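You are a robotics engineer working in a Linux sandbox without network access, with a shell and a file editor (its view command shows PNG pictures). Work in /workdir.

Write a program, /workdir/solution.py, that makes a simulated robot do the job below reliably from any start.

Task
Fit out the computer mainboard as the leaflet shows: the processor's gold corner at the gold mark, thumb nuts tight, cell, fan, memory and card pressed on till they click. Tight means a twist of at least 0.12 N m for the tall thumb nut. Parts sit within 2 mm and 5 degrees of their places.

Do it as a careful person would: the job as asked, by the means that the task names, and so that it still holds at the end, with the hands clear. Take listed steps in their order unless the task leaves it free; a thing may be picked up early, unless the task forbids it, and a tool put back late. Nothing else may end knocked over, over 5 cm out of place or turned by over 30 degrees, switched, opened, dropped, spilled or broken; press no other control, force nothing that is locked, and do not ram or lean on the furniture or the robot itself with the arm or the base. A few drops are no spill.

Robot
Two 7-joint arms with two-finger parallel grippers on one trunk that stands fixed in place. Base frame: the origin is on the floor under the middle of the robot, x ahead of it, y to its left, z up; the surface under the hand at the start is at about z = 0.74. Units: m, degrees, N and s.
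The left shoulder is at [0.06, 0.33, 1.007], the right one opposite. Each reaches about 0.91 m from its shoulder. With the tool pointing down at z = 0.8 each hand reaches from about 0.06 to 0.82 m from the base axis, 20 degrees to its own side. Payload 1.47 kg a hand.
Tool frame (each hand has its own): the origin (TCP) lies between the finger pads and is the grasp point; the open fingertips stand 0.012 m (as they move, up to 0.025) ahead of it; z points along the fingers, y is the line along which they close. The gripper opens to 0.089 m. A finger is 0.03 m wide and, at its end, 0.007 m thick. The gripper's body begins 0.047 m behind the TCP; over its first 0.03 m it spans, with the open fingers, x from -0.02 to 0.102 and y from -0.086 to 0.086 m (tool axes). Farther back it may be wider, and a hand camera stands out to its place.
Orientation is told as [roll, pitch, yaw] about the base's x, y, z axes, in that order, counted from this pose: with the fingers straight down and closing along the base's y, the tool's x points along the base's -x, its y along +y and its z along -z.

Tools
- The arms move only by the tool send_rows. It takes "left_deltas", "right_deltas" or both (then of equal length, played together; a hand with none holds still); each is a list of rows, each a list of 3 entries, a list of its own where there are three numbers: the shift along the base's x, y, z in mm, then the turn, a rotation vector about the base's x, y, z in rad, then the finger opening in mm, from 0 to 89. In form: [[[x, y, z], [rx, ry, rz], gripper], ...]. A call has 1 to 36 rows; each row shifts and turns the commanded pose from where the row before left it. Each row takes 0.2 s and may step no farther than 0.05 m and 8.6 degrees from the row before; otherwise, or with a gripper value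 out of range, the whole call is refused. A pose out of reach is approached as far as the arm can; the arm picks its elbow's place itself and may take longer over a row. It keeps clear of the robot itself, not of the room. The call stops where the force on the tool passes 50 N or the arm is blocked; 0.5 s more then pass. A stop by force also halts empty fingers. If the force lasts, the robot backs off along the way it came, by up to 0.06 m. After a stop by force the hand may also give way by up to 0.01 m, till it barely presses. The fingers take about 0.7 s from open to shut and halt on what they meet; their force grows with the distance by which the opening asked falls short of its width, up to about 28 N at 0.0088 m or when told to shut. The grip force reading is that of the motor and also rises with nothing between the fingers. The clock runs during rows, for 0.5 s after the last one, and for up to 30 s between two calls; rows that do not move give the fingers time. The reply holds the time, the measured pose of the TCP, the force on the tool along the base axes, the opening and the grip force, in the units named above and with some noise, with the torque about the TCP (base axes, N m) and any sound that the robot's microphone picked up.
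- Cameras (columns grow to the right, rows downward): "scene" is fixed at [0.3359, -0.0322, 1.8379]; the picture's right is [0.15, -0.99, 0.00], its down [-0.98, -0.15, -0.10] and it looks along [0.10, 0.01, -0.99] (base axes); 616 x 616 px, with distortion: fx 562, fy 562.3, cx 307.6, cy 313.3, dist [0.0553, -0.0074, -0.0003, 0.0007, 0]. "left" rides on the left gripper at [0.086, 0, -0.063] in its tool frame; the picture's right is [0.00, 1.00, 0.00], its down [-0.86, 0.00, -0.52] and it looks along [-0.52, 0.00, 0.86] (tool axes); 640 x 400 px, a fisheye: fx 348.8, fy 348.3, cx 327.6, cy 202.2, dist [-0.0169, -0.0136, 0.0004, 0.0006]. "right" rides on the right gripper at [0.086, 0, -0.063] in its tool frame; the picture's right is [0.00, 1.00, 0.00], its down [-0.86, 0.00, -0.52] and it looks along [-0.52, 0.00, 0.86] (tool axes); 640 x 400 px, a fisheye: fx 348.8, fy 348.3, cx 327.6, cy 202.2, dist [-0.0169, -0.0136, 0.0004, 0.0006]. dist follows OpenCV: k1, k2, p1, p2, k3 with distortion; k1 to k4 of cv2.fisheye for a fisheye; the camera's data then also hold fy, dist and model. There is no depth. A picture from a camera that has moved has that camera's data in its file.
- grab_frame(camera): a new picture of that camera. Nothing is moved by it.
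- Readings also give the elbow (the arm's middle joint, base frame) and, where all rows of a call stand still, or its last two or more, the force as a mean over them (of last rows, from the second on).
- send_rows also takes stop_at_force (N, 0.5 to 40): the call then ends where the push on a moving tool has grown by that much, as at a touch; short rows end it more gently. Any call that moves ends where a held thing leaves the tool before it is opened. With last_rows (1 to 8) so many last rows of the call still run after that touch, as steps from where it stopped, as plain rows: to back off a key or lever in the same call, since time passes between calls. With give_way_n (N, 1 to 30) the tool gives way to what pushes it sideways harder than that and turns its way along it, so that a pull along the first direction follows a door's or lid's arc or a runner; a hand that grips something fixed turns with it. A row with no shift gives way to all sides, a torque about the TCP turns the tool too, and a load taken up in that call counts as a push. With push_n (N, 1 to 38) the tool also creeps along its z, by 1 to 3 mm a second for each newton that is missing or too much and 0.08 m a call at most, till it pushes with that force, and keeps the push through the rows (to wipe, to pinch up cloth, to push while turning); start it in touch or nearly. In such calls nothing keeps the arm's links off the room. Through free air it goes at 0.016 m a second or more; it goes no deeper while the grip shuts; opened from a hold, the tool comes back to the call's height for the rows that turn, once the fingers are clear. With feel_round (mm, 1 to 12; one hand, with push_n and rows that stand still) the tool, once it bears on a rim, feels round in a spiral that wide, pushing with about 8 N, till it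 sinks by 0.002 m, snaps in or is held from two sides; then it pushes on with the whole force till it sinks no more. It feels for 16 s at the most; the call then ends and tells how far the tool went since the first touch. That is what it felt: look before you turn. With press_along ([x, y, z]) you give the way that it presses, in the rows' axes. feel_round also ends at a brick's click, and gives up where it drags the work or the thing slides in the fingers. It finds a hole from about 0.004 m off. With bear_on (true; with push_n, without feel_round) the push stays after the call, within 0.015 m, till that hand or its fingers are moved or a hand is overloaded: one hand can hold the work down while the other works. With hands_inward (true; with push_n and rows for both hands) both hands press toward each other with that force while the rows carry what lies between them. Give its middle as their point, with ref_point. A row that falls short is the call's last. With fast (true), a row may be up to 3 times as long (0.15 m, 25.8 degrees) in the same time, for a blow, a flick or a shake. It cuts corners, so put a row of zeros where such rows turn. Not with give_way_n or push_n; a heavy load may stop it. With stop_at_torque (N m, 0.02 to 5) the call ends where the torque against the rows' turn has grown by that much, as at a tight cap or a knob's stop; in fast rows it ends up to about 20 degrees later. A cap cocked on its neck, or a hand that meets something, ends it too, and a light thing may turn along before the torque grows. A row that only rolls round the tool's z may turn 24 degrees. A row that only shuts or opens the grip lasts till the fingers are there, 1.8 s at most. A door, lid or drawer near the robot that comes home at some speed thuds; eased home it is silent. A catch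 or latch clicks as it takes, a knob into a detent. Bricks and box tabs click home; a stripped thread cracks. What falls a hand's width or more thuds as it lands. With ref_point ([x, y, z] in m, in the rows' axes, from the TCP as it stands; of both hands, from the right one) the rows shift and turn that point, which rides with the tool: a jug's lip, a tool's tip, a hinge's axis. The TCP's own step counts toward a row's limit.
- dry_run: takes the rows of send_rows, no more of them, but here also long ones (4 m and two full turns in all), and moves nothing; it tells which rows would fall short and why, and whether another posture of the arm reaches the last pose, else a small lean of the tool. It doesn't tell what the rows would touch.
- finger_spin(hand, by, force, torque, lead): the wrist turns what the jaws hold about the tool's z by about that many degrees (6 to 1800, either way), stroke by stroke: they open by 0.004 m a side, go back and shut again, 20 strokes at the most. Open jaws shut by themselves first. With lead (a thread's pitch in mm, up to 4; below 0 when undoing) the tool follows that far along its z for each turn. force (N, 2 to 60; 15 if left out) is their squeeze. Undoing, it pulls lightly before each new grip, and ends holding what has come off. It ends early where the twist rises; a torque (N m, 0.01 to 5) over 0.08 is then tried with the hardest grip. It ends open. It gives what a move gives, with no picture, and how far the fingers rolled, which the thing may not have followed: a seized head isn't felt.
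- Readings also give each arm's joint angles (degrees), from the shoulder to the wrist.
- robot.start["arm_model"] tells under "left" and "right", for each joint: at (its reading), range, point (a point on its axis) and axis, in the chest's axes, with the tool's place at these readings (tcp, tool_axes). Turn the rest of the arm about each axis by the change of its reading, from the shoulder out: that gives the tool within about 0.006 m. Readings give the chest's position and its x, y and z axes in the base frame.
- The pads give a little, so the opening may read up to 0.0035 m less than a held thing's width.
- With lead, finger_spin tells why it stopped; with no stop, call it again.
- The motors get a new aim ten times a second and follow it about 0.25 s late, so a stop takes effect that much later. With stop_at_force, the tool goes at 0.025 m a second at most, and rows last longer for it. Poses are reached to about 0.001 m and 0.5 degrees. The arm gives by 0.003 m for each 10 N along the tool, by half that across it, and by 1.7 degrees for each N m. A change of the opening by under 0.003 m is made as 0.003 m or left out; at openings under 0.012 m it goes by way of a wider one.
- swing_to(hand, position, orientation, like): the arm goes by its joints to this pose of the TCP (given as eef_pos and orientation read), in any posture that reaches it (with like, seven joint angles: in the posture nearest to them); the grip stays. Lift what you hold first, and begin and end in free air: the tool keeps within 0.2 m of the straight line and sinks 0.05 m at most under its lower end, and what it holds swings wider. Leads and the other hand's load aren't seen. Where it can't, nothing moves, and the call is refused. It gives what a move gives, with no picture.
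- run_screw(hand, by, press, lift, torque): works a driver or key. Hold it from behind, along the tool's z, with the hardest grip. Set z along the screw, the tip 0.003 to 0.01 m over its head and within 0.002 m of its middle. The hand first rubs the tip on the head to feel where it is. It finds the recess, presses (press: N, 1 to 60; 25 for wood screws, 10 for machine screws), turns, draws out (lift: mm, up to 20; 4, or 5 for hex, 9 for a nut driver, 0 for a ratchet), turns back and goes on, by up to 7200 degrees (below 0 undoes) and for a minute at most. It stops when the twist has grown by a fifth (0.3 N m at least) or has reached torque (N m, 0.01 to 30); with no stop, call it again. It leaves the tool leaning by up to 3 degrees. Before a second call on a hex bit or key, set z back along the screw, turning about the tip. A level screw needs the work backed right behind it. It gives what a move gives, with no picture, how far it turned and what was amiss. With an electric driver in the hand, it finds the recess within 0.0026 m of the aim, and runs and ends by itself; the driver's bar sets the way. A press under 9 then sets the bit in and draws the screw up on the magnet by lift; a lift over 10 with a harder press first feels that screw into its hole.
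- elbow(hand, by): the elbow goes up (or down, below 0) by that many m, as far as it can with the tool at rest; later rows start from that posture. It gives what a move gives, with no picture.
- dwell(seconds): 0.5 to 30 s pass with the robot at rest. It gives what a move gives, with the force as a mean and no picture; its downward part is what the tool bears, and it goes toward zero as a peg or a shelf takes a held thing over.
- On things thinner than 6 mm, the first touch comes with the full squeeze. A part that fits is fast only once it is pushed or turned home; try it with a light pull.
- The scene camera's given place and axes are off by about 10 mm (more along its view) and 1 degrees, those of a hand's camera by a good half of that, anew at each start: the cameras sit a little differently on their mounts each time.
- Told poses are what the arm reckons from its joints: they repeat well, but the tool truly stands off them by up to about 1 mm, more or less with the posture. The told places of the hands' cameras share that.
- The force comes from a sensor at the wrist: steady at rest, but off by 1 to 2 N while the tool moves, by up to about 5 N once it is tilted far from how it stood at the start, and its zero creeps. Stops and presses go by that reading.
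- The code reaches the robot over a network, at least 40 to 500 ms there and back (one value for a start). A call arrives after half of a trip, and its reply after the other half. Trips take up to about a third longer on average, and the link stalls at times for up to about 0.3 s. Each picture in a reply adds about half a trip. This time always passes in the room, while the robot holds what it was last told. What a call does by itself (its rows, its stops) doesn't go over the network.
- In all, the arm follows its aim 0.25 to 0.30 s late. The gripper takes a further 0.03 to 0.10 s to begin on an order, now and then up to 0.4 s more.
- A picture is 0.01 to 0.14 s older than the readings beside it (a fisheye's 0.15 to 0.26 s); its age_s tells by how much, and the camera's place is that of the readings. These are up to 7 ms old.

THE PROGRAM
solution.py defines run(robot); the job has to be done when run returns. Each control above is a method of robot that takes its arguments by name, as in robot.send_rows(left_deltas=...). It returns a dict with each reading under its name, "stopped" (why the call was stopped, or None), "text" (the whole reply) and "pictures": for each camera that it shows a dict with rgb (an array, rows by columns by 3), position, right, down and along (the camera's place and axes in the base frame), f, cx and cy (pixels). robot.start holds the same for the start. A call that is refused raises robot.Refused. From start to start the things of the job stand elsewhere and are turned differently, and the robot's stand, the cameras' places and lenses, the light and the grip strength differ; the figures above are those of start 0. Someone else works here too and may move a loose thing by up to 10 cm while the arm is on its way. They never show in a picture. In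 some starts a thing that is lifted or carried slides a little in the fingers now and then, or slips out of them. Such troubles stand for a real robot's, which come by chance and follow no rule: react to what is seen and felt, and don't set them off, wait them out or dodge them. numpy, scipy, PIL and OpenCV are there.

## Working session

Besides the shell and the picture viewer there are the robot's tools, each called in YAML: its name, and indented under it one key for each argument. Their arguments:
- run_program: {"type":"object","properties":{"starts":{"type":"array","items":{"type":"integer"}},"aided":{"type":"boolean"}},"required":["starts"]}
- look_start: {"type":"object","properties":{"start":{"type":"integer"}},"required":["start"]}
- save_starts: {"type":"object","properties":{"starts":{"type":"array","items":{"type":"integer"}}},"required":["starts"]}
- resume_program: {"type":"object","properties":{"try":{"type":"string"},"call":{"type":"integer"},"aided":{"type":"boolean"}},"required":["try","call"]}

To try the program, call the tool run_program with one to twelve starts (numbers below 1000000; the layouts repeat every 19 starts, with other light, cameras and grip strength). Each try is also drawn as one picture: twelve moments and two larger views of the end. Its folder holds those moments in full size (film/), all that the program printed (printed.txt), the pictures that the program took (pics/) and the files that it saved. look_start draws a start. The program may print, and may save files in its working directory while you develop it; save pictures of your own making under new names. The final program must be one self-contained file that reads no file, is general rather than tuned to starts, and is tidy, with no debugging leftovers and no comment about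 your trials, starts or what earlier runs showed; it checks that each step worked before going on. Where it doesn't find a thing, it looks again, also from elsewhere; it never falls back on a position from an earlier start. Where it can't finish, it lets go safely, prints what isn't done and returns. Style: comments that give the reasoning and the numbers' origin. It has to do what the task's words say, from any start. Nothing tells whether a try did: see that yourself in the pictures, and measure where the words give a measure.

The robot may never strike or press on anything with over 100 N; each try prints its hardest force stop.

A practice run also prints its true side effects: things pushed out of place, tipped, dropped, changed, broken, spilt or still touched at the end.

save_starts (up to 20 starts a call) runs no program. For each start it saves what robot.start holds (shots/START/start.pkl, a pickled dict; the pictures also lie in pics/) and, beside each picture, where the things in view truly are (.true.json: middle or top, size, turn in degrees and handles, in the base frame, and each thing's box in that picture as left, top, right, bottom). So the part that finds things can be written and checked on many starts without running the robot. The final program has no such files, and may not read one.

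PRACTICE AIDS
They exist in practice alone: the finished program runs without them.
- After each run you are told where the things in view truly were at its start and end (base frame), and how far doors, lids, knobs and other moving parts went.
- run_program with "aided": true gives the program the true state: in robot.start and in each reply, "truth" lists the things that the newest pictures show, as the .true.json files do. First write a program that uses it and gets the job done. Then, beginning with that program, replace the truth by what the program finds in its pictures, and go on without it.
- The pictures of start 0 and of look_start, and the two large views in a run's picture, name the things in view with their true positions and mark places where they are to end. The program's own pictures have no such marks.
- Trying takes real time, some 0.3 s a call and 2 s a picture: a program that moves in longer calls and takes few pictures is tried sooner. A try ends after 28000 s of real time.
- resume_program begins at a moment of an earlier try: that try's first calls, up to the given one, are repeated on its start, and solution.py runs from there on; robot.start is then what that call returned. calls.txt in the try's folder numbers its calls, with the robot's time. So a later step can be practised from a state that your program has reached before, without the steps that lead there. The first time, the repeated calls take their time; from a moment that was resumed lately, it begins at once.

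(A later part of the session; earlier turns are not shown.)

```bash
cd /workdir; cat src/45_calibrate.py src/50_search.py
```

```text
# ---------------------------------------------------------------------------
# Finding the board, and calibrating the hand cameras on it
# ---------------------------------------------------------------------------

LOOKING_DOWN = 31.0  # the lean at which a hand camera looks straight down


def overhead(x, y, z, yaw=0.0):
    """The tool's pose that has the camera here, looking straight down."""
    axes = hand(yaw, LOOKING_DOWN)
    return shift(*(np.array([x, y, z]) - place_of(axes @ STATED_MOUNT))) @ axes


def board_in(view):
    """The board's pose as this picture alone tells it, or None. It is the largest green thing."""
    grid = lattice(250, 950, -450, 550, 3)
    colours, shown = view.plan(at_height(grid, TABLE_Z + TRAY))
    green = shown & (colours @ GREEN > 0.06 * (colours.mean(-1) + 20))
    green = cv2.morphologyEx(green.astype(np.uint8), cv2.MORPH_CLOSE, np.ones((7, 7), np.uint8))
    count, labels, sizes, _ = cv2.connectedComponentsWithStats(green)
    if count < 2:
        return None
    middle, _, angle = cv2.minAreaRect(grid[labels == 1 + sizes[1:, 4].argmax()].astype(np.float32))
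    fits = [refine(BOARD, [view], shift(*middle, TABLE_Z + TRAY) @ turn(z=angle + 90 * quarter), [8, 8, 15, 1, 1, 4],
                   (12, 8, 5, 3, 2)) for quarter in range(4)]
    pose, agreement = max(fits, key=lambda fit: fit[1])
    return pose if agreement > 0.45 else None


def board_near(view, pose, radius):
    """The board's pose in a picture whose camera may be off by this radius, or None."""
    offsets = lattice(-radius, radius, -radius, radius, 2).reshape(-1, 2)
    best = offsets[np.argsort(-sweep(BOARD, view, pose, offsets, 2.5))[[0, 4, 12]]]
    fits = [refine(BOARD, [view], shift(*offset) @ pose, [4, 4, 8, 1, 1, 2], (10, 6, 4, 3, 2)) for offset in best]
    pose, agreement = max(fits, key=lambda fit: fit[1])
    return pose if agreement > 0.45 else None


def hand_and_eye(sightings, board):
    """The mount and the board's level pose that explain these pairs of a tool pose and the
    board's pose in the camera's frame."""
    corners = at_height(np.array(square(0, 0, 80), float), 0.0)

    def misses(x):
        mount, pose = STATED_MOUNT @ step(x[:6]), board @ step([*x[6:9], 0, 0, x[9]])
        return np.concatenate([(apply(tool @ mount @ seen, corners) - apply(pose, corners)).ravel()
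                               for tool, seen in sightings] + [x[:3] / 8, x[3:6] / 0.8])

    x = least_squares(misses, np.zeros(10), loss='soft_l1').x
    return STATED_MOUNT @ step(x[:6]), board @ step([*x[6:9], 0, 0, x[9]])


def polish(camera, views, board):
    """Fits the camera's mount and the board's place on the table to the edges in all these pictures."""
    mount = camera.mount

    def level(x):
        return board @ step([*x[6:9], 0, 0, x[9]])

    sightings = [(view, BOARD, lambda x, tool=view.tool: inv(tool @ mount @ step(x[:6])) @ level(x)) for view in views]
    x, counts = adjust(sightings, [3, 3, 3, 0.5, 0.5, 0.5, 3, 3, 0, 1], (6, 4, 3, 2))
    camera.mount = mount @ step(x[:6])
    return level(x), share(counts)


def levelled(board):
    """The board's pose, put flat on the table."""
    return shift(*board[:2, 3], TABLE_Z + TRAY) @ turn(z=yaw_of(board))


def colour_balance(views, board):
    """The gains that make the rim of the board's steel tray the slightly bluish grey that it is."""
    rim = [place for along in range(-90, 91, 6) for side in (-102, 102) for place in ((along, side), (side, along))]
    rim = apply(board, at_height(np.array(rim, float), -9.0))
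    colour = np.median(np.concatenate([view.colours(rim) for view in views]), 0)
    return np.float32(colour.mean() / colour * [0.98, 0.99, 1.03])


def bare_spots(views, board):
    """Places on the table before the board, those with the plainest surroundings first."""
    grid = at_height(lattice(-260, -100, -140, 140, 2) + board[:2, 3], TABLE_Z)
    clutter = np.inf
    for view in views:
        colours, shown = view.plan(grid)
        edges = norm(cv2.morphologyEx(colours, cv2.MORPH_GRADIENT, np.ones((3, 3))), axis=-1)
        edges = np.where(shown, edges, 1000).astype(np.float32)
        clutter = np.minimum(clutter, cv2.dilate(edges, np.ones((33, 33)), borderValue=1000))
    return grid[::8, ::8].reshape(-1, 3)[np.argsort(clutter[::8, ::8].ravel())]




# ---------------------------------------------------------------------------
# Finding things
# ---------------------------------------------------------------------------


class Rest:
    """A way for a thing to lie. The pose counts from the support under the thing's middle, and
    it may be turned by any of the yaws. It tilts by about the wobble, as on a peg or a mat's edge.
    What has fallen on the board is propped up at any height, and may tilt much more."""

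    def __init__(self, pose=np.eye(4), yaws=(0, 360), wobble=0.3, on_board=False):
        self.pose, self.yaws, self.wobble, self.on_board = pose, yaws, wobble, on_board

    def fallen(self, on_board):
        return Rest(self.pose, self.yaws, 15 if on_board else max(self.wobble, 6), on_board)


ROUND = (0, 1)


class Kind:
    """What one sort of thing looks like. It is sought where its hue (weights and least value)
    or, without one, any edge shows densely within the window (mm). The slack (mm) sets how
    finely. A turn by the symmetry about its z leaves it as it was; round things get 15 degrees.
    A small, plain outline fits clutter rather well, so a greater share of it has to match.
    The toppled rests are only looked for after a mishap."""

    def __init__(self, name, shape, rests, symmetry, slack, window, hue=None, density=0.1, share=0.35, toppled=()):
        self.name, self.shape, self.rests, self.slack, self.share = name, shape, rests, slack, share
        self.symmetry, self.window, self.hue, self.density = symmetry, window, hue, density
        self.on_table, self.on_board = ([rest.fallen(on_board) for rest in (*rests, *toppled)] for on_board in (False, True))
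        self.turns = np.array([turn(z=angle) for angle in range(0, 360, symmetry)])
        corners = np.concatenate(shape.boxes)
        self.middle = (corners.min(0) + corners.max(0)) / 2
        edges = apply(rests[0].pose, shape.pieces[:, 0])
        self.radius, self.height = max(norm(edges[:, :2], axis=1)), np.median(edges[:, 2])

    def aligned(self, pose, like):
        """Of the poses that look the same as this one, the nearest to the other."""
        between = pose[:3, :3].T @ like[:3, :3]
        angle = np.degrees(np.arctan2(between[1, 0] - between[0, 1], between[0, 0] + between[1, 1]))
        return pose @ turn(z=angle if self.symmetry <= 15 else self.symmetry * round(angle / self.symmetry))


class Thing:
    def __init__(self, kind, pose, rest=None, counts=(0, 0)):
        self.kind, self.pose, self.rest = kind, pose, rest or kind.rests[0]
        visible, matching = counts
        self.share, self.evidence = matching / max(visible, 1), matching - BY_CHANCE * visible

    @property
    def middle(self):
        return apply(self.pose, self.kind.middle)

    @property
    def foot(self):
        """The point of its support from which its rest counts."""
        return place_of(self.pose @ inv(self.rest.pose))

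    @property
    def solids(self):
        return solids(self.pose, self.kind.shape.boxes)

    def overlaps(self, others):
        return bool(others) and gaps(self.solids, np.concatenate([other.solids for other in others]), 0).min() < -2.5


BY_CHANCE = 0.33  # the share of a wrong outline that may meet edges all the same
NUT_LYING = shift(z=7.5) @ turn(y=83.6) @ shift(z=-22.5)  # on its tip and the rim of its knob
SPACER_LYING = shift(z=6) @ turn(y=90) @ shift(z=-6)
STICK_FLAT = [shift(z=3.4) @ turn(y=side) @ shift(z=-16.75) for side in (90, -90)]
CARD_FACE_UP = shift(0, 31, 1.5) @ turn(x=90)
CARD_FACE_DOWN = shift(0, -31, 10.7) @ turn(y=4.8) @ turn(x=-90)  # on its bracket and its cooler

MAINBOARD = Kind('mainboard', BOARD, [Rest(shift(z=TRAY))], 360, 5, 60, (GREEN, 0.1))
LEAFLET = Kind('leaflet', leaflet_shape(), [Rest(LEAFLET_LEAN, (-15, 15))], 360, 5, 30)
PEG_MAT = Kind('peg mat', peg_mat_shape(), [Rest()], 360, 8, 60, (-GOLD, -0.08), 0.4)
CLIP_MAT = Kind('clip mat', clip_mat_shape(), [Rest(yaws=(0, 180))], 180, 8, 60, (-GOLD, -0.08), 0.4)
MATS = PEG_MAT, CLIP_MAT
PROCESSOR = Kind('processor', processor_shape(), [Rest()], 360, 2.5, 45, (GREEN, 0.12))
CELL = Kind('cell', cell_shape(), [Rest(yaws=ROUND)], 15, 1.5, 24, density=0.2, share=0.55)
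SPACER = Kind('spacer', spacer_shape(), [Rest(yaws=ROUND)], 15, 1.3, 12, density=0.3, share=0.66, toppled=[Rest(SPACER_LYING)])
SINK = Kind('heat sink', sink_shape(), [Rest(yaws=(0, 180))], 180, 3, 50, density=0.45)
NUT = Kind('thumb nut', nut_shape(), [Rest(NUT_LYING, wobble=6), Rest(yaws=ROUND, wobble=2)], 15, 2.3, 18, density=0.3, share=0.42)
FAN = Kind('fan', fan_shape(), [Rest(yaws=(0, 90))], 90, 3, 25, (BLUE, 0.25))
STICK = Kind('memory stick', stick_shape(), [Rest(wobble=3)], 360, 3, 25, (RED, 0.5), share=0.42, toppled=[*map(Rest, STICK_FLAT)])
CARD = Kind('card', card_shape(), [Rest(CARD_FACE_UP, wobble=5), Rest(CARD_FACE_DOWN, wobble=5)], 360, 3.5, 35, (BLUE, 0.25))

SIDEWAYS = 240  # farther to the side of a camera, things are too small and too much hidden
CLOSE_BY = 12  # the radius within which a thing is sought finely, where it has been seen before


def promising(kind, view, centre, radius, z, pitch):
    """The places round the centre where this picture may show the middle of such a thing."""
    eye = view.pose[:2, 3]
    if norm(centre - eye) > radius + SIDEWAYS:
        return np.zeros((0, 2))
    low = np.maximum(centre - radius, eye - SIDEWAYS) - kind.window
    high = np.minimum(centre + radius, eye + SIDEWAYS) + kind.window
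    grid = lattice(low[0], high[0], low[1], high[1], pitch)
    points = at_height(grid, z + kind.height)
    colours, shown = view.plan(points)
    level, density = colours.mean(-1) + 20, kind.density
    if view.earlier:
        cue, density = norm(colours - view.earlier.plan(points)[0], axis=-1) > 0.25 * level, 0.3
    elif kind.hue is None:
        cue = norm(cv2.morphologyEx(colours, cv2.MORPH_GRADIENT, np.ones((3, 3))), axis=-1) > 0.2 * level
    else:
        cue = colours @ kind.hue[0] > kind.hue[1] * level
    cue &= cv2.erode(np.uint8(shown), np.ones((3, 3))) > 0
    window = int(kind.window / pitch) | 1
    dense = (cv2.blur(np.float32(cue), (window, window)) > density) | (radius <= CLOSE_BY)
    return grid[dense & shown & (norm(grid - centre, axis=-1) <= radius) & (norm(grid - eye, axis=-1) <= SIDEWAYS)]


def guesses(kind, rests, view, centre, radius, floor):
    """Rough poses of such a thing round the centre, each with its score."""
    slack = kind.slack / 2 if radius <= CLOSE_BY else kind.slack
    places = promising(kind, view, centre[:2], radius, floor(centre), 1.5 * slack)
    tiles = np.floor(places / np.clip(1.8 * kind.radius, 15, 100))
    for tile in np.unique(tiles, axis=0):
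        here = places[(tiles == tile).all(1)]
        middle = here.mean(0)
        support = shift(*middle, floor(middle))
        for rest in rests:
            for yaw in np.arange(*rest.yaws, np.degrees(1.7 * slack / kind.radius)):
                pose = support @ turn(z=yaw) @ rest.pose
                scores = sweep(kind.shape, view, pose, here - middle, slack)
                yield scores.max(), Thing(kind, shift(*(here[scores.argmax()] - middle)) @ pose, rest)


def fitted_to(views, guess, floor):
    """The thing whose edges fit these pictures best, near the guess, or None."""
    kind, rest, foot, pose = guess.kind, guess.rest, guess.foot, guess.pose
    eyes = sorted((v for v in views if v.shows(apply(inv(v.pose), foot), fingers=False)),
                  key=lambda view: norm(place_of(view.pose) - foot))[:3]
    if not eyes:
        return None
    if not rest.on_board:
        # The guess slides along the line of sight onto the support that is really under it.
        sight = foot - place_of(eyes[0].pose)
        pose = shift(*sight * (floor(foot) - foot[2]) / sight[2]) @ pose
    lift = 0.6 + 0.4 * rest.wobble
    pose, _ = refine(kind.shape, eyes, pose, [8, 8, lift, rest.wobble, rest.wobble, 10], (int(4 + 2 * kind.slack), 5, 3, 2))
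    visible, matching = np.sum([matches(view, kind.shape, inv(view.pose) @ pose) for view in eyes], 0)
    # A few edges match anywhere, so at least two thirds of one whole outline are asked for.
    visible = max(visible, 0.67 * len(kind.shape.seen_from(apply(inv(pose), place_of(eyes[0].pose)))))
    return Thing(kind, pose, rest, (visible, matching)) if matching > BY_CHANCE * visible else None


def best_of(things):
    return max(filter(None, things), key=lambda thing: thing.evidence, default=None)


def search(kind, rests, views, floor, known, centre, radius, last_seen=None):
    """The best match of this kind round the centre, clear of the known things, or None."""
    taken = [thing for thing in known if thing.kind not in MATS or kind in MATS]
    views = [view.without(taken) for view in views]
    rough = [scored for view in views for scored in guesses(kind, rests, view, centre, radius, floor)]
    tried = [last_seen] if last_seen else []
    for _, guess in sorted(rough, key=lambda scored: -scored[0])[:200]:
        if len(tried) < 10 and not any(alike(guess, other) for other in tried) and not guess.overlaps(taken):
            tried.append(guess)

    def best_fit(candidates):
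        fits = (fitted_to(views, guess, floor) for guess in candidates)
        return best_of(fit for fit in fits if fit and not fit.overlaps(taken))

    # A fit can catch on a highlight or a shadow, so it is begun again from all round.
    found = best_fit(tried)
    for size in 0.8, 2.2, 2.2, 0.8:
        if found and (size < 1 or found.share < 0.75):
            nudged = [Thing(kind, shift(*nudge) @ found.pose, found.rest) for nudge in circle(0, 0, size * kind.slack, 6)]
            found = best_of([found, best_fit(nudged)])
    return found if found and found.share > kind.share else None


def alike(a, b):
    return a.rest is b.rest and norm(a.middle - b.middle) < 3 * a.kind.slack and apart(a.pose, b.pose)[1] < 20
```

```bash
cd /workdir; cat src/60_grips.py src/70_plan.py
```

```text
# ---------------------------------------------------------------------------
# Ways to hold the parts
# ---------------------------------------------------------------------------


def gripper(opening, width=None):
    """The hand as boxes in the tool's frame, for all openings between these two."""
    width = opening if width is None else width
    tip, inner, outer = max(tip_z(opening), tip_z(width)), width / 2, opening / 2
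    finger = [box(-16, 16, inner, outer + 7, tip - 6, tip), box(-16, 16, inner, outer + 14, tip - 48, tip - 6),
              box(-20, 20, inner, outer + 45, -65, -25)]
    body = [box(-20, 20, -52, 52, -65, -47), box(-38, 38, -52, 52, -130, -65), box(30, 106, -22, 22, -130, -47),
            box(-45, 45, -45, 45, -290, -130)]
    return finger + [opposite(b) for b in finger] + body


# What a grip is good for: fitting the part, offering it to the other hand, or only shifting it.
# A makeshift holds less of the part, and is for getting it out of a tight place.
FIT, OFFER, SHIFT, MAKESHIFT = range(4)


class Grip:
    """The tool's pose in a part's frame. The jaws come in open by the play beyond the part's
    width. With feel, the fingertips go down till they touch, as there is little to take."""

    def __init__(self, pose, width, play, use, cost, feel):
        self.pose, self.width, self.play, self.use, self.cost, self.feel = pose, width, play, use, cost, feel
        self.open, self.release = width + play, width + min(play, 7)
        self.shut = max(width - 10, 0)  # 8.8 mm short of the width gives the full force


def pinches(frame, yaws, leans, width, rise, play=12, use=FIT, cost=0.0, feel=False):
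    """Grips from above the frame, with the lowest corner of the pads at the height of its origin.
    Leaning lengthens the arm's reach, but the pads then overlap the part, which rises above their
    corner, only in a wedge. That wedge's centre is put over the origin."""
    for yaw, lean in itertools.product(yaws, leans):
        ahead = np.clip(rise / 3 / np.tan(np.radians(lean + 1e-3)), 4, 15)
        before, after = frame @ turn(z=yaw), shift(x=-ahead) @ hand(0, lean) @ shift(15, 0, -tip_z(width))
        yield Grip(before @ after, width, play, use, cost + lean / 6, feel)
        for aside in (0,) if lean else (0, -9, 9):
            pose = before @ shift(aside, 0, min(0.3 * rise, 2.5)) @ after
            yield Grip(pose, width, min(play, 6), MAKESHIFT, cost + lean / 6 + abs(aside) / 9, feel)


LEANS = 0, 8, 16, 24, 32, 40
ALONG_X, ALONG_Y, ALL_ROUND = (0, 180), (90, 270), (0, 90, 180, 270)
ON_SIDE, OTHER_SIDE, CARD_FACE, CARD_BACK = turn(y=-90), turn(y=90), turn(x=-90), turn(x=90)
GRIPS = {
    # By its lid, with the fingertips on the green rim, so that they stay clear of the socket.
    PROCESSOR: [*pinches(shift(z=1.7), ALL_ROUND, LEANS[:3], 30.2, 2.7, play=4, feel=True)],
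    CELL: [*pinches(shift(z=0.5), [0], LEANS[:2], 20, 2.7)],
    # A toppled spacer is offered at the very edge of the pads, which leaves its other end free.
    SPACER: [*pinches(shift(z=5), [0], LEANS, 12, 7), *pinches(shift(z=8), [0], LEANS[:2], 12, 4, play=6, cost=4),
             *(grip for grip in pinches(shift(z=-10.5) @ ON_SIDE @ shift(z=-4), ALONG_X, LEANS[:1], 12, 10, 10, OFFER) if grip.use == OFFER),
             *pinches(shift(z=6) @ ON_SIDE @ shift(z=-4), ALL_ROUND, LEANS, 12, 10, 10, SHIFT)],
    SINK: [*pinches(shift(z=16), (0, 90), LEANS[:4], 55.5, 17, play=14)],
    # The knob is taken above the heat sink's pins. A lying nut is taken by its shaft, or failing
    # that by its knob or end to end, to be laid down at a better place.
    NUT: [*pinches(shift(z=35.5), [0], LEANS[:4], 17.7, 9.5, play=8.5),
          *pinches(shift(z=10) @ ON_SIDE @ shift(z=-3.8), ALONG_X, LEANS, 9.8, 8.7, 16, OFFER, feel=True),
          *pinches(shift(z=16) @ ON_SIDE @ shift(z=-3.8), ALONG_X, LEANS, 9.8, 8.7, 12, OFFER, 1, feel=True),
          *pinches(shift(z=39) @ ON_SIDE @ shift(z=-4), ALONG_X, LEANS, 17.7, 12, 12, SHIFT),
          *pinches(shift(z=22.5) @ ON_SIDE @ shift(z=-2.5), ALONG_Y, LEANS, 45, 7, 14, SHIFT)],
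    FAN: [*pinches(shift(z=3), [0], LEANS[:4], 55.8, 12, play=16)],
    # Only the thin ends of the fingers fit between two sticks on the board. A stick that lies
    # flat is taken by its edges, near an end so as to leave its middle to the other hand.
    STICK: [*pinches(shift(z=25), ALONG_Y, range(0, 33, 4), 6.8, 8.5, play=14),
            *pinches(shift(z=28), ALONG_Y, range(0, 33, 4), 6.8, 5.5, play=14, cost=0.5),
            *(grip for side in (ON_SIDE, OTHER_SIDE) for y, use in ((-42, OFFER), (42, OFFER), (0, SHIFT))
              for grip in pinches(shift(0, y, 16.75) @ side @ shift(z=-2.4), ALONG_Y, LEANS[:3], 33.5, 5.8, 12, use, feel=True))],
    # The card is fitted by its cooler and picked up by its port or, face down, by its edges.
    CARD: [*pinches(shift(8.3, 3.85, 35), ALONG_X, LEANS[:3], 9.3, 13, play=16),
           *pinches(shift(-47.6, 2.8, 30.6) @ CARD_FACE, ALONG_Y, LEANS[:4], 19.4, 11, 12, OFFER),
           *pinches(shift(-39, 4, 30.6) @ CARD_FACE, ALONG_X, LEANS[:1], 17.1, 9, 12, OFFER, 2),
           *pinches(shift(8.3, 3, 34.2) @ CARD_FACE, ALONG_X, LEANS[:4], 27.9, 5.5, 12, SHIFT),
           *pinches(shift(8.3, 3.2, 34.2) @ CARD_FACE, ALONG_Y, LEANS[:4], 35.8, 5.3, 10, SHIFT),
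           *pinches(shift(-38, 4.5, 26.2) @ CARD_BACK, ALONG_X, LEANS[:1], 52.4, 5, 14, OFFER)],
}
# The shut fingers, set on top of the cell.
FINGERTIPS = [grip for grip in pinches(shift(z=3.2), [0], LEANS[:3], 0, 0.1, play=0) if grip.use == FIT]


# ---------------------------------------------------------------------------
# What is where, and how a part gets to its place
# ---------------------------------------------------------------------------

HOVER = 45.0  # from this high over a grip, the camera sees the part past the fingertips


class Scene:
    def __init__(self):
        self.board = None
        self.things = []  # all that lies about
        self.mounted = []  # the kind of each fitted part, and its pose on the board
        self.snags = collections.Counter()  # how often each grip has failed

    def fitted(self):
        return [Thing(kind, self.board @ place) for kind, place in self.mounted]

    def known(self, but=None):
        if self.board is None:
            return []
        return [Thing(MAINBOARD, self.board), *self.fitted(), *(thing for thing in self.things if thing is not but)]

    def loose(self, kind):
        return [thing for thing in self.things if thing.kind is kind]

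    def solids(self, but=None):
        table = solids(shift(z=TABLE_Z), [box(-2000, 2000, -2000, 2000, -1000, 0)])
        return np.concatenate([table, *(thing.solids for thing in self.known(but))])

    def floor(self, place):
        """The height of the table, mat or pedestal at this place. Pegs and clips carry nothing."""
        z = TABLE_Z
        for mat in (thing for thing in self.things if thing.kind in MATS):
            x, y, _ = apply(inv(mat.pose), [*place[:2], TABLE_Z])
            for low, high in mat.kind.shape.boxes:
                if min((high - low)[:2]) > 11 and low[0] - 2 < x < high[0] + 2 and low[1] - 2 < y < high[1] + 2:
                    z = max(z, TABLE_Z + high[2])
        return z

    def settle(self, thing):
        """A fit can put a part a little too low; this lifts it out of the table or the board."""
        supports = self.solids()[:2]
        thing.pose = shift(z=np.clip(-gaps(thing.solids, supports).min() - 0.3, 0, 4)) @ thing.pose
        return thing


def effort(arm, tools, boxes, obstacles):
    """How awkward each of these tool poses is for work from above; infinite where impossible."""
    cost = np.full(len(tools), np.inf)
    upright = np.flatnonzero((tools[:, 2, 2] < -0.65) & (np.abs(tools[:, 2, 1]) < 0.25))
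    if not len(upright):
        return cost
    tools = tools[upright]
    # The arm also has to come in from above, and to have some reach left for corrections.
    above = tools.copy()
    above[:, :3, 3] += 6 * unit((tools[:, :3, 3] - arm.chain.shoulder) * [1, 1, 0]) + HOVER * UP
    joints = arm.chain.solve([tools, above]).reshape(2, -1, 7)
    stretched = np.maximum(40 - joints[..., 3].min(0), 0) / 15
    wound_up = np.maximum(np.abs(joints[0, :, 6]) - 100, 0) / 50
    room = gaps(solids(tools, boxes), obstacles, 4).min(1)
    tight = np.sum((4 - room) ** 2, 1) / 4
    # The wrist keeps clear of the other arm, and of the wall on the right.
    wrists = tools[:, :2, 3] - 250 * tools[:, :2, 2]
    barred = (room.min(1) < 0) | (wrists[:, 1] < np.minimum(tools[:, 1, 3], -350) - 20)
    for name, parking in PARKING.items():
        barred |= (name != arm.name) & (norm(wrists - parking[:2, 3], axis=1) < 220)
    cost[upright] = np.where(barred | np.isnan(stretched), np.inf, stretched + wound_up + tight + 15 * np.abs(tools[:, 2, 1]))
    return cost


def choices(arms, kind, poses, grips, obstacles, releasing=False):
    """For each arm and grip that can do it, the least effort to hold a part at one of these
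    poses, and that pose, turned by whichever of the part's symmetries suits."""
    poses = (np.array(poses)[:, None] @ kind.turns).reshape(-1, 4, 4)
    best = {}
    for arm, grip in itertools.product(arms, grips):
        cost = effort(arm, poses @ grip.pose, gripper(grip.release if releasing else grip.open, grip.width), obstacles)
        if np.isfinite(cost.min()):
            best[arm, grip] = cost.min() + grip.cost, poses[cost.argmin()]
    return best


def meeting(giver, offer, taker, hold, kind, obstacles):
    """The effort of the easiest hand-over, and the part's pose at it as the giver's grip and as
    the taker's counts it. The tools lean equally to both sides, each towards its own arm."""
    holds = kind.turns @ hold.pose
    between = gaps(solids(holds, gripper(hold.open, hold.width)), solids(offer.pose, gripper(offer.open, offer.width)), 10)
    room = between.min((1, 2))
    best = np.inf, None, None
    if room.max() < 2:
        return best
    own, other = offer.pose[:3, 2], holds[:, :3, 2]
    down, across = unit(own + other), unit(own - other) * (1 if giver.name == 'right' else -1)
    upright = np.tile(np.eye(4), (len(holds), 1, 1))
    upright[:, :3, :3] = np.stack([np.cross(across, -down), across, -down], 1)
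    upright[:, :3, 3] = -np.einsum('nij,nj->ni', upright[:, :3, :3], (holds[:, :3, 3] + place_of(offer.pose)) / 2)
    # Before the board's near edge both arms reach well, and nothing would fall on the board.
    for extra, (x, z, yaw) in enumerate(itertools.product((420, 470), (850, 900), (0, 25, -25))):
        poses = shift(x, 0, z) @ turn(z=yaw) @ upright
        cost = np.where(room < 2, np.inf, (10 - room) / 4 + extra / 10)
        for arm, tools, grip in (giver, poses @ offer.pose, offer), (taker, poses @ holds, hold):
            joints = arm.chain.solve([tools, tools @ shift(z=-80)]).reshape(2, -1, 7)
            cost += np.nan_to_num(np.maximum(np.abs(joints[..., 6]).max(0) - 100, 0) / 50, nan=np.inf)
            cost[gaps(solids(tools, gripper(grip.open)), obstacles).min((1, 2)) < 20] = np.inf
        if cost.min() < best[0]:
            best = cost.min(), poses[cost.argmin()], poses[cost.argmin()] @ kind.turns[cost.argmin()]
        if best[0] < (10 - room.max()) / 4 + 1:
            break
    return best


class Plan:
    """A part is taken at the start by an arm with a grip, perhaps handed over, and put down at
    the goal: its place on the board if the plan is final, else a better place on the table."""

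    def __init__(self, cost, arm, grip, start, goal, handover=None, final=True):
        self.cost, self.arm, self.grip, self.start, self.goal = cost, arm, grip, start, goal
        self.handover, self.final = handover, final


def direct_plan(kind, takes, puts, obstacles):
    """The easiest plan that joins one of the ways to take a part to one of those to fit it."""
    best = Plan(np.inf, *[None] * 4)
    for (arm, grip), (cost, start) in sorted(takes.items(), key=lambda item: item[1][0]):
        for (other, hold), (more, goal) in sorted(puts.items(), key=lambda item: item[1][0]):
            if cost + more >= best.cost:
                break
            if other is arm and hold is grip:
                best = Plan(cost + more, arm, grip, start, goal)
            elif other is not arm and grip.use == OFFER:
                passing, given, taken = meeting(arm, grip, other, hold, kind, obstacles)
                if cost + more + passing < best.cost:
                    best = Plan(cost + more + passing, arm, grip, start, goal, (other, hold, given, taken))
    return best


def free_spots(scene, but):
    """Places on the table within easy reach of both arms, those with the most room first."""
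    spots = at_height(lattice(340, 560, -240, 240, 20).reshape(-1, 2), TABLE_Z)
    probes = solids([shift(*spot) for spot in spots], [box(-1, 1, -1, 1, 1, 3)])
    room = gaps(probes, scene.solids(but)[1:], 90).min((1, 2))
    return spots[np.argsort(norm(spots[:, :2] - (440, 0), axis=1) / 20 - room)]


def resting_place(scene, arm):
    """A pose in which the arm can lay down what it holds: as such a part lies, or else on its foot."""
    kind, spot = arm.load.kind, shift(*free_spots(scene, None)[0])
    for rest in [rest.pose for rest in kind.on_table] + [np.eye(4)]:
        poses = np.array([spot @ turn(z=yaw) @ rest @ turned for yaw in range(0, 360, 30) for turned in kind.turns])
        cost = effort(arm, shift(z=4) @ poses @ inv(arm.load.pose), gripper(arm.grip.open, arm.grip.width), scene.solids())
        if np.isfinite(cost.min()):
            return poses[cost.argmin()]
    # It is held so askew that none of these can be had.
    upright = spot @ hand(0) @ arm.load.pose
    lowest = min(apply(upright, list(itertools.product(*corners.T)))[:, 2].min() for corners in kind.shape.boxes)
    return shift(z=TABLE_Z - lowest) @ upright


DETOUR = 8.0  # the effort that putting a part down and taking it anew is worth


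def plan_for(scene, arms, thing, places, only_aside=False):
    """The easiest plan to get this part to one of these places on the board, or None."""
    kind, obstacles = thing.kind, scene.solids(but=thing)
    grips = [grip for grip in GRIPS[kind] if grip.use != MAKESHIFT]
    puts = choices(arms, kind, scene.board @ places, [grip for grip in grips if grip.use == FIT], obstacles, True)
    spot = shift(*free_spots(scene, thing)[0])
    for at_hand in grips, [grip for grip in GRIPS[kind] if grip.use == MAKESHIFT]:
        takes = {(arm, grip): (cost + 3 * scene.snags[grip], start)
                 for (arm, grip), (cost, start) in choices(arms, kind, [thing.pose], at_hand, obstacles).items()}
        best = direct_plan(kind, {} if only_aside else takes, puts, obstacles)
        for (arm, grip), (cost, start) in sorted(takes.items(), key=lambda item: item[1][0])[:3]:
            if cost + DETOUR >= best.cost:
                break
            # The part keeps the side up that it has.
            lying = thing.rest.pose @ inv(thing.pose) @ start
            for yaw in range(0, 360, 45):
                goal = spot @ turn(z=yaw) @ lying
                down = effort(arm, np.array([shift(z=0.5) @ goal @ grip.pose]), gripper(grip.open, grip.width), obstacles)[0]
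                if cost + down + DETOUR < best.cost:
                    onward = direct_plan(kind, choices(arms, kind, [goal], grips, obstacles), puts, obstacles)
                    # An upright stick would fall over on the table, which costs a hand-over.
                    total = cost + down + onward.cost + DETOUR * (3 if kind is STICK and tilt_of(goal) < 45 else 1)
                    if total < best.cost:
                        best = Plan(total, arm, grip, start, goal, final=False)
        if np.isfinite(best.cost):
            return best
    return None
```

```bash
cd /workdir; cat src/80_job.py
```

```text
# ---------------------------------------------------------------------------
# The job
# ---------------------------------------------------------------------------


class Seat:
    """Where the parts of a kind go on the board, and four heights of their foot there: clear of
    all that is in the way, low enough to have entered, where it is let go, and at home."""

    def __init__(self, places, clear, entered, release, home):
        self.places = [np.array(place, float) for place in places]
        self.clear, self.entered, self.release, self.home = clear, entered, release, home


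# In the leaflet's order. The heights come from lowering each part till it touches.
SEATS = {
    PROCESSOR: Seat([SOCKET], 8, 6.8, 3.1, 3.1),
    CELL: Seat([HOLDER], 7, 4.2, 2.2, 1),
    SPACER: Seat(STUDS, 28.5, 20, 4, 0),
    SINK: Seat([SOCKET], 24, 12, 7.4, 7.4),
    NUT: Seat(STUDS, 28.5, 22, 18.7, 13.7),
    FAN: Seat([SOCKET], 49, 44.5, 41, 41),
    STICK: Seat([(x, 21.4) for x in MEMORY_SLOTS], 15, 10.5, 1, 1),
    CARD: Seat([(-22, CARD_SLOT)], 12, 5, 0.7, 0.7),
}
CLICKING = FAN, STICK, CARD

# Big and plain things come first, so that they are blanked out when the small ones are sought.
SEARCH_ORDER = LEAFLET, PEG_MAT, CLIP_MAT, STICK, CARD, FAN, SINK, PROCESSOR, NUT, CELL, SPACER
# Small parts are first sought within this distance of the peg mat, on which they are laid out.
NEAR_PEG_MAT = {PROCESSOR: 120, NUT: 270, CELL: 110, SPACER: 280}
CONVINCING = 8  # the least evidence for a find

# Places for the hand cameras that together cover the table. The fingers hide a part of each
# picture, so when something is missing, the table is looked over again from shifted places.
SURVEY = np.array([(740, 60), (770, 400), (600, 360), (440, 420), (440, 270), (360, 120),
                   (750, -270), (580, -220), (420, -260), (340, -60)])
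SURVEY_SHIFTS = (0, 0), (-60, 70), (50, -70)

# Offsets (mm) at which a part is tried in turn; the seats take a part from about 0.7 mm off.
TRIALS = [(0, 0), (0, 0), *circle(0, 0, 0.9, 4), *circle(0, 0, 1.8, 6)]

PITCH = 0.8  # mm a turn; the studs are M5


class Unfinished(Exception):
    """The job can't go on."""


class Job:
    def __init__(self, robot):
        self.robot, self.scene = robot, Scene()
        self.arms = Arm(robot, 'left'), Arm(robot, 'right')
        self.free = {kind: list(seat.places) for kind, seat in SEATS.items()}  # the places not yet filled
        self.doubted = []  # finds that a closer look didn't bear out
        self.lost = []  # things that have left the fingers, where that was noticed

    def other(self, arm):
        return self.arms[arm is self.arms[0]]

    # -- Getting about --------------------------------------------------------

    def room(self, arm, tools):
        """The least room round the hand and its load at each of these poses."""
        other = self.other(arm)
        obstacles = np.concatenate([self.scene.solids(), other.solids_at(other.pose)])
        return gaps(arm.solids_at(np.asarray(tools)), obstacles).min((1, 2))

    def travel(self, arm, goal):
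        """Goes up, swings across at the least height that leaves room all the way, and comes down."""
        ways = []
        for z in np.arange(min(arm.pose[2, 3], goal[2, 3]), 1100, 20):
            start, end = arm.raised(arm.pose, z), arm.raised(goal, z)
            first, last = arm.chain.solve([start, end])
            if np.isfinite(last).all():
                path = np.linspace(np.where(np.isnan(first), arm.joints, first), last, 30)
                ways.append((self.room(arm, arm.chain.forward(path)[0]).min(), start, end))
                if ways[-1][0] > 14:
                    break
        room, start, end = max(ways, key=lambda way: way[0], default=(0, None, None))
        if room <= 3:
            raise Setback(f'the {arm.name} arm has no free way')
        if apart(start, arm.pose)[0] > 1:
            arm.move(start)
        try:
            arm.swing(end)
        except self.robot.Refused as refusal:
            raise Setback(f'the {arm.name} arm has no free way: {refusal}')
        arm.move(goal)

    def park(self, arm):
        if apart(arm.pose, arm.parking)[0] > 10:
            self.travel(arm, arm.parking)

    def look_down(self, x, y, z=1000.0, arm=None):
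        """A picture from over this place, or from as near as the arm on that side gets."""
        arm = arm or self.arms[bool(y < 0)]
        self.park(self.other(arm))
        arm.jaws = 20.0  # at this opening the fingers hide the least
        # Farther to the right, the forearm would come near the wall beside the table.
        self.travel(arm, arm.raised(overhead(np.clip(x, 330, 780), np.clip(y, -300, 560), z), 0))
        return arm.look()

    # -- Calibrating ----------------------------------------------------------

    def calibrate(self, arm):
        """Finds the board, and from it how the camera really sits on this hand."""
        side = 1 if arm.name == 'left' else -1
        for x, y in (560, 30 + 40 * side), (660, 30 + 40 * side), (620, 30 - 60 * side), (520, 30 + 160 * side):
            views = [self.look_down(x, y, 1080, arm)]
            board = board_in(views[0])
            if board is None:
                continue
            sightings = [(views[0].tool, inv(views[0].pose) @ board)]
            arm.camera.mount, board = hand_and_eye(sightings, levelled(board))
            self.scene.board = levelled(board)
            # Turning the tool tells where the camera sits, and shifting it tells how it is turned.
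            for yaw, aside in (45, 35), (130, -35), (-130, 35), (-45, -35):
                out = board[:2, 3] + (-25, aside) - arm.chain.shoulder[:2]
                place = arm.chain.shoulder[:2] + out * min(1, 660 / norm(out))
                self.travel(arm, shift(*place, TABLE_Z + TRAY + 95) @ hand(np.degrees(np.arctan2(out[1], out[0])) + yaw))
                view = arm.look()
                seen = board_near(view, board, 24)
                if seen is not None:
                    views.append(view)
                    sightings.append((view.tool, inv(view.pose) @ seen))
                    arm.camera.mount, board = hand_and_eye(sightings, board)
            if len(views) < 4:
                continue
            # The pictures tell heights to only about 2 mm; a touch tells them far better.
            too_high = self.touch_table(arm, bare_spots(views, board)) - TABLE_Z
            board, agreement = polish(arm.camera, views, shift(z=too_high) @ levelled(board))
            if agreement > 0.6:
                arm.camera.balance = arm.camera.balance * colour_balance(views, board)
                arm.count_heights_from(too_high)
                self.scene.board = levelled(board)
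                return
        raise Unfinished('the mainboard was not found')

    def touch_table(self, arm, spots):
        """The table's height as this arm reads it."""
        for spot in spots[:30:6]:
            arm.jaws = 0.0
            touching = shift(*spot) @ hand(0) @ shift(z=-tip_z(0))
            self.travel(arm, shift(z=60) @ touching)
            if not arm.steer(shift(z=5) @ touching, pace=3, stop_at_force=5):
                arm.send(arm.still(12), push_n=4)
            height = arm.pose[2, 3] - tip_z(0)
            arm.move(shift(z=60) @ touching)
            if abs(height - TABLE_Z) < 2.5:  # else something lies there; the cell is the thinnest, at 3.2 mm
                return height
        return TABLE_Z

    # -- Keeping track of things ----------------------------------------------

    def missing(self, kind):
        return (len(self.free[kind]) if kind in SEATS else 1) - len(self.scene.loose(kind))

    def find(self, kind, views, areas):
        """Adds the best match from the first of these areas that has a good one to the scene."""
        known = self.scene.known() + [thing for thing in self.doubted if thing.kind is kind]
        for centre, radius in areas:
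            thing = search(kind, views, self.scene.floor, known, centre, radius)
            if thing and thing.evidence > CONVINCING:
                self.scene.things.append(thing)
                return thing
        return None

    def survey(self, places):
        """Looks the table over from these places, and finds whatever is missing from the scene."""
        views = [self.look_down(x, y) for x, y in places]
        board = place_of(self.scene.board)
        for kind in SEARCH_ORDER:
            areas = [(board + (190, 0, 0), 200)] if kind is LEAFLET else [(board, 700)]
            if kind in NEAR_PEG_MAT:
                areas[:0] = [(place_of(mat.pose), NEAR_PEG_MAT[kind] + more)
                             for mat in self.scene.loose(PEG_MAT) for more in (0, 150)]
            while self.missing(kind) > 0 and self.find(kind, views, areas):
                pass

    def seek(self, thing):
        """Looks for a thing that is no longer where it was, and may lie a hand's width away."""
        place = thing.middle
        views = [self.look_down(place[0] + ahead, place[1] + aside, 980) for ahead, aside in ((-20, 50), (-20, -50))]
        return self.find(thing.kind, views, [(place, 60), (place, 150), (place, 260)])

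    def examine(self, arm, thing, hover):
        """The thing as it shows from the hover and from beside it, or None if it is gone."""
        beside = np.array([shift(z=25) @ hover @ shift(*offset) for offset in ((0, 40), (0, -40), (30, 0), (-30, 0), (0, 0))])
        self.travel(arm, beside[(arm.reaches(beside) & (self.room(arm, beside) > 10)).argmax()])
        views = [arm.look()]
        arm.move(hover)
        views.append(arm.look())
        for radius, least in (10, 0), (130, 0.55):
            seen = search(thing.kind, views, self.scene.floor, self.scene.known(but=thing), thing.middle, radius)
            if seen and seen.share > least:
                return seen
        return None

    def sight_board(self, arm):
        """Takes a picture, and brings the board's pose up to date from it."""
        view = arm.look()
        bare = view.without(self.scene.fitted() + ([arm.held] if arm.load else []))
        board = levelled(self.scene.board)
        seen, agreement = refine(BOARD, [bare], board, [5, 5, 0.5, 0.1, 0.1, 3], (10, 6, 4, 3, 2))
        if agreement < 0.4:
            seen = board_near(bare, board, 110)
            if seen is None:
                raise Setback('the mainboard is not where it was')
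        self.scene.board = seen
        return view

    def sight_load(self, arm, views):
        """Brings the held thing's pose in the hand up to date. The other hand's camera may join in;
        returns the thing's pose as that arm reckons it, since the two differ by about a millimetre."""
        pads = shift(z=tip_z(arm.grip.width) - 4)
        before = arm.load.pose

        def in_tool(x):
            return pads @ step(x[:6]) @ inv(pads) @ before

        def own(x):
            return inv(arm.camera.mount) @ in_tool(x)

        sightings = [(view, arm.load.kind.shape, own) if view.camera is arm.camera else
                     (view.without([arm], 0), arm.load.kind.shape,
                      lambda x, view=view: inv(view.pose) @ shift(*x[6:]) @ arm.pose @ in_tool(x)) for view in views]
        x, counts = adjust(sightings, [1.5, 0.3, 0.7, 0.4, 2, 0.4, 0.8, 0.8, 0.8], (8, 5, 3, 2))
        arm.load.pose = in_tool(x)
        return shift(*x[6:]) @ arm.held.pose

    # -- Taking a part --------------------------------------------------------

    def choose(self, kind):
        """The part of this kind that is easiest to fit, and the plan for it."""
        places = np.array([shift(*place, SEATS[kind].release) for place in self.free[kind]])
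        for offset in None, *SURVEY_SHIFTS[::-1]:
            if offset:
                self.scene.things = [thing for thing in self.scene.things if thing.kind is not kind]
                self.survey(SURVEY + offset)
            best = None
            for thing in self.scene.loose(kind):
                plan = plan_for(self.scene, self.arms, thing, places)
                if plan and (not best or plan.cost < best[1].cost):
                    best = thing, plan
                if best and best[1].cost < DETOUR:
                    break
            if best:
                return best
            if offset:
                self.doubted.clear()
        raise Unfinished(f'the {kind.name} lies where neither hand can take it' if self.scene.loose(kind) else f'no {kind.name} was found')

    def pick_up(self, thing, plan):
        arm, grip, kind = plan.arm, plan.grip, thing.kind
        self.park(self.other(arm))
        arm.jaws = grip.open
        seen = self.examine(arm, thing, shift(z=HOVER) @ plan.start @ grip.pose)
        self.scene.things.remove(thing)
        if not seen:
            self.doubted.append(thing)
            self.seek(thing)
            raise Setback(f'the {kind.name} is not where it was')
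        seen.pose = kind.aligned(seen.pose, plan.start)
        tool = seen.pose @ grip.pose
        distance, angle = apart(seen.pose, plan.start)
        if distance > 8 or angle > 15 or np.isinf(effort(arm, tool[None], gripper(grip.open, grip.width), self.scene.solids())[0]):
            self.scene.things.append(seen)
            raise Setback(f'the {kind.name} lies otherwise than it did')
        blocked = arm.steer(shift(z=HOVER - 10) @ tool) or arm.steer(shift(z=8) @ tool, pace=3, stop_at_force=5)
        if not blocked:
            if arm.steer(shift(z=-1.5 * grip.feel) @ tool, pace=0.6, stop_at_force=3):
                blocked = arm.pose[2, 3] > tool[2, 3] + 3
                arm.move(shift(z=0.5) @ arm.pose)
        if blocked or not arm.take_hold(seen, grip):
            arm.set_jaws(grip.open)
            arm.move(shift(z=HOVER) @ tool)
            self.seek(seen)
            raise Setback(f'the fingers did not get hold of the {kind.name}')
        arm.move(shift(z=20) @ arm.aim, pace=5)
        arm.move(shift(z=HOVER - 20) @ arm.aim)

    def hand_over(self, giver, taker, hold, given, taken):
        kind = giver.load.kind
        self.travel(giver, given @ inv(giver.load.pose))
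        views = [giver.look()]
        self.sight_load(giver, views)
        taker.jaws = hold.open
        tool = kind.aligned(giver.held.pose, taken) @ hold.pose
        self.travel(taker, tool @ shift(z=-80))
        taker.move(tool @ shift(z=-30))
        part = Thing(kind, kind.aligned(self.sight_load(giver, views + [taker.look()]), taken), giver.load.rest)
        tool = part.pose @ hold.pose
        taker.steer(tool @ shift(z=-20))
        if taker.steer(tool, pace=1.5, stop_at_force=5) or not taker.take_hold(part, hold):
            taker.set_jaws(hold.open)
            taker.move(tool @ shift(z=-80))
            raise Setback(f'the {taker.name} hand did not get hold of the {kind.name}')
        giver.release(giver.grip.open)
        giver.move(giver.aim @ shift(z=-30), pace=10)
        self.sight_load(taker, [taker.look(), giver.look()])
        giver.move(giver.aim @ shift(z=-50))
        self.park(giver)

    def put_down(self, arm, goal):
        """Lays the held thing on the table at this pose."""
        tool = goal @ inv(arm.load.pose)
        self.travel(arm, shift(z=HOVER) @ tool)
        self.sight_load(arm, [arm.look()])
        tool = goal @ inv(arm.load.pose)
        if not arm.steer(shift(z=8) @ tool, pace=3, stop_at_force=5):
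            arm.steer(shift(z=-4) @ tool, pace=0.7, stop_at_force=3)
        thing = arm.held
        arm.release(arm.grip.open)
        arm.move(shift(z=HOVER) @ arm.pose)
        self.scene.things.append(thing)

    # -- Fitting a part -------------------------------------------------------

    def insert(self, arm, place):
        """Lowers the held part into its seat, given as a pose on the board, and lets go."""
        kind = arm.load.kind
        seat = SEATS[kind]

        def tool(height, offset=(0, 0)):
            return self.scene.board @ shift(*offset, height - place[2, 3]) @ place @ inv(arm.load.pose)

        self.travel(arm, tool(seat.clear + 25))
        self.sight_load(arm, [self.sight_board(arm)])
        for offset in TRIALS:
            arm.move(tool(seat.clear + 12))
            arm.steer(tool(seat.clear + 7))
            self.sight_load(arm, [self.sight_board(arm)])
            arm.steer(tool(seat.clear + 3, offset))
            arm.steer(tool(seat.clear, offset))
            lowest = seat.entered - 1 if kind in CLICKING else seat.release - 1
            arm.steer(tool(lowest, offset), pace=0.7, stop_at_force=4)
            if (inv(self.scene.board) @ arm.held.pose)[2, 3] < seat.entered and (kind not in CLICKING or arm.press()):
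                arm.release(arm.grip.release)
                arm.move(shift(z=10) @ arm.pose, pace=3)
                arm.move(shift(z=HOVER - 10) @ arm.aim)
                return
            arm.move(shift(z=seat.clear + 3 - (inv(self.scene.board) @ arm.held.pose)[2, 3]) @ arm.pose, pace=3)
        raise Setback(f'the {kind.name} does not go in')

    def press_cell(self, arm, cell):
        """The fingers that hold the cell would land on its holder, so it is pressed with their tips."""
        ways = choices([arm], CELL, [cell], FINGERTIPS, self.scene.solids())
        (_, grip), (_, cell) = min(ways.items(), key=lambda way: way[1][0])
        arm.jaws = 0.0
        self.travel(arm, shift(z=20) @ cell @ grip.pose)
        arm.steer(shift(z=3) @ cell @ grip.pose, pace=3, stop_at_force=5)
        clicked = arm.press()
        arm.move(shift(z=HOVER) @ cell @ grip.pose)
        return clicked

    def stroke_for(self, nut):
        """The arm and the tool's poses, 7.5 degrees apart and clockwise, for the best stroke at this nut."""
        best = np.inf, None, None, None
        turns = np.array([turn(z=-angle) for angle in np.arange(0, 360, 7.5)])
        for arm, grip in itertools.product(self.arms, (grip for grip in GRIPS[NUT] if grip.use == FIT)):
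            tools = nut @ turns @ grip.pose
            cost = effort(arm, tools, gripper(grip.open, grip.width), self.scene.solids())
            for first, count in itertools.product(range(len(turns)), (29, 23, 17, 13, 9, 6)):
                run = (first + np.arange(count)) % len(turns)
                total = cost[run].max() + grip.cost + 60 / count + (arm.pose[2, 3] > 950)
                if total < best[0]:
                    best = total, arm, grip, tools[run]
        if best[1] is None:
            raise Unfinished('neither hand can turn the thumb nut')
        return best[1:]

    def tighten(self, place):
        """Runs the nut down its stud stroke by stroke, and tightens it."""
        seat = SEATS[NUT]
        arm, grip, tools = self.stroke_for(self.scene.board @ shift(*place, seat.release))
        self.park(self.other(arm))
        arm.jaws = grip.open
        before = self.scene.board
        self.travel(arm, shift(z=25) @ tools[0])
        self.sight_board(arm)
        tools = self.scene.board @ inv(before) @ tools
        arm.steer(shift(z=14) @ tools[0])
        if arm.steer(tools[0], pace=1.5, stop_at_force=5):
            raise Setback('the fingers do not get round the thumb nut')
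        upright = tools[0, 2, 2] < -0.999
        turned, stops = 0.0, 0
        while stops < 3:
            if turned > 9 * 360:
                raise Setback('the thumb nut does not come tight')
            arm.set_jaws(grip.shut)
            if abs(arm.opening - grip.width) > 3.5:
                raise Setback('the thumb nut is not on its stud')
            # The twist is asked with a margin, and slowly, as the arm follows its stop 0.25 s late.
            pace = 3 if stops else 7.5 if not upright else 22.5 if turned < 5 * 360 else 15
            angle = min(7.5 * (len(tools) - 1), 36 * pace)
            start, count = arm.pose, int(np.ceil(angle / pace))
            sunk = min(turned / 360 * PITCH, seat.release - seat.home)
            sinks = min((turned + angle) / 360 * PITCH, seat.release - seat.home) - sunk
            axis = arm.aim if upright else arm.aim @ inv(grip.pose) @ shift(z=40)
            stopped = arm.orbit(axis, -angle, -sinks, count, stop_at_torque=0.2 if stops else 0.1)
            stops = stops + 1 if stopped else 0
            if stopped:
                angle = (yaw_of(start) - yaw_of(arm.pose) + 20) % 360 - 20
            turned += angle
            arm.set_jaws(grip.open)
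            if stops < 3:
                arm.orbit(arm.aim if upright else axis, angle, 0, int(np.ceil(abs(angle) / (22.5 if upright else 7.5) + 1e-3)))
                if stopped:
                    arm.steer(shift(z=-sunk) @ tools[0])
        arm.move(shift(z=HOVER) @ arm.pose)
        return arm

    def in_place(self, arm, kind, place):
        """Whether a picture shows the part at home."""
        view = self.sight_board(arm)
        home = self.scene.board @ place
        pose, agreement = refine(kind.shape, [view], home, [1.5, 1.5, 1, 1, 1, 2])
        distance, angle = apart(kind.aligned(pose, home), home)
        return agreement > 0.3 and distance < 2 and angle < 5

    def fit(self, kind):
        """Fits one more part of this kind, or, if none lies well for that, lays one down anew."""
        thing, plan = self.choose(kind)
        self.pick_up(thing, plan)
        arm = plan.arm
        if not plan.final:
            self.put_down(arm, plan.goal)
            return
        place = inv(self.scene.board) @ plan.goal
        if plan.handover:
            self.hand_over(arm, *plan.handover)
            arm = plan.handover[0]
        self.insert(arm, place)
        home = shift(z=SEATS[kind].home - place[2, 3]) @ place
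        if kind is CELL and not self.press_cell(arm, self.scene.board @ place):
            raise Setback('the cell does not click')
        if kind is NUT:
            arm = self.tighten(place[:2, 3])
        self.in_place(arm, kind, home)
        self.scene.mounted.append((kind, home))
        self.free[kind] = [free for free in self.free[kind] if norm(free - place[:2, 3]) > 3]

    def recover(self):
        """Frees the hands, and finds again what has fallen."""
        for arm in self.arms:
            if arm.load:
                self.put_down(arm, resting_place(self.scene, arm))
        while self.lost:
            self.seek(self.lost.pop())

    def work(self):
        for arm in reversed(self.arms):
            self.calibrate(arm)
        self.survey(SURVEY)
        for kind in SEATS:
            setbacks = 0
            while self.free[kind]:
                try:
                    self.recover()
                    self.fit(kind)
                except Setback as setback:
                    print(f'{setback}; trying again')
                    if isinstance(setback, Slipped):
                        self.lost.append(setback.thing)
                    setbacks += 1
                    if setbacks > 10:
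                        raise Unfinished(setback)


def run(robot):
    job = Job(robot)
    try:
        job.work()
    except (Unfinished, Setback) as reason:
        print(f'Stopped, as {reason}. Not done:', ', '.join(f'{len(free)} x {kind.name}' for kind, free in job.free.items() if free))
    for arm in job.arms:
        job.park(arm)
```

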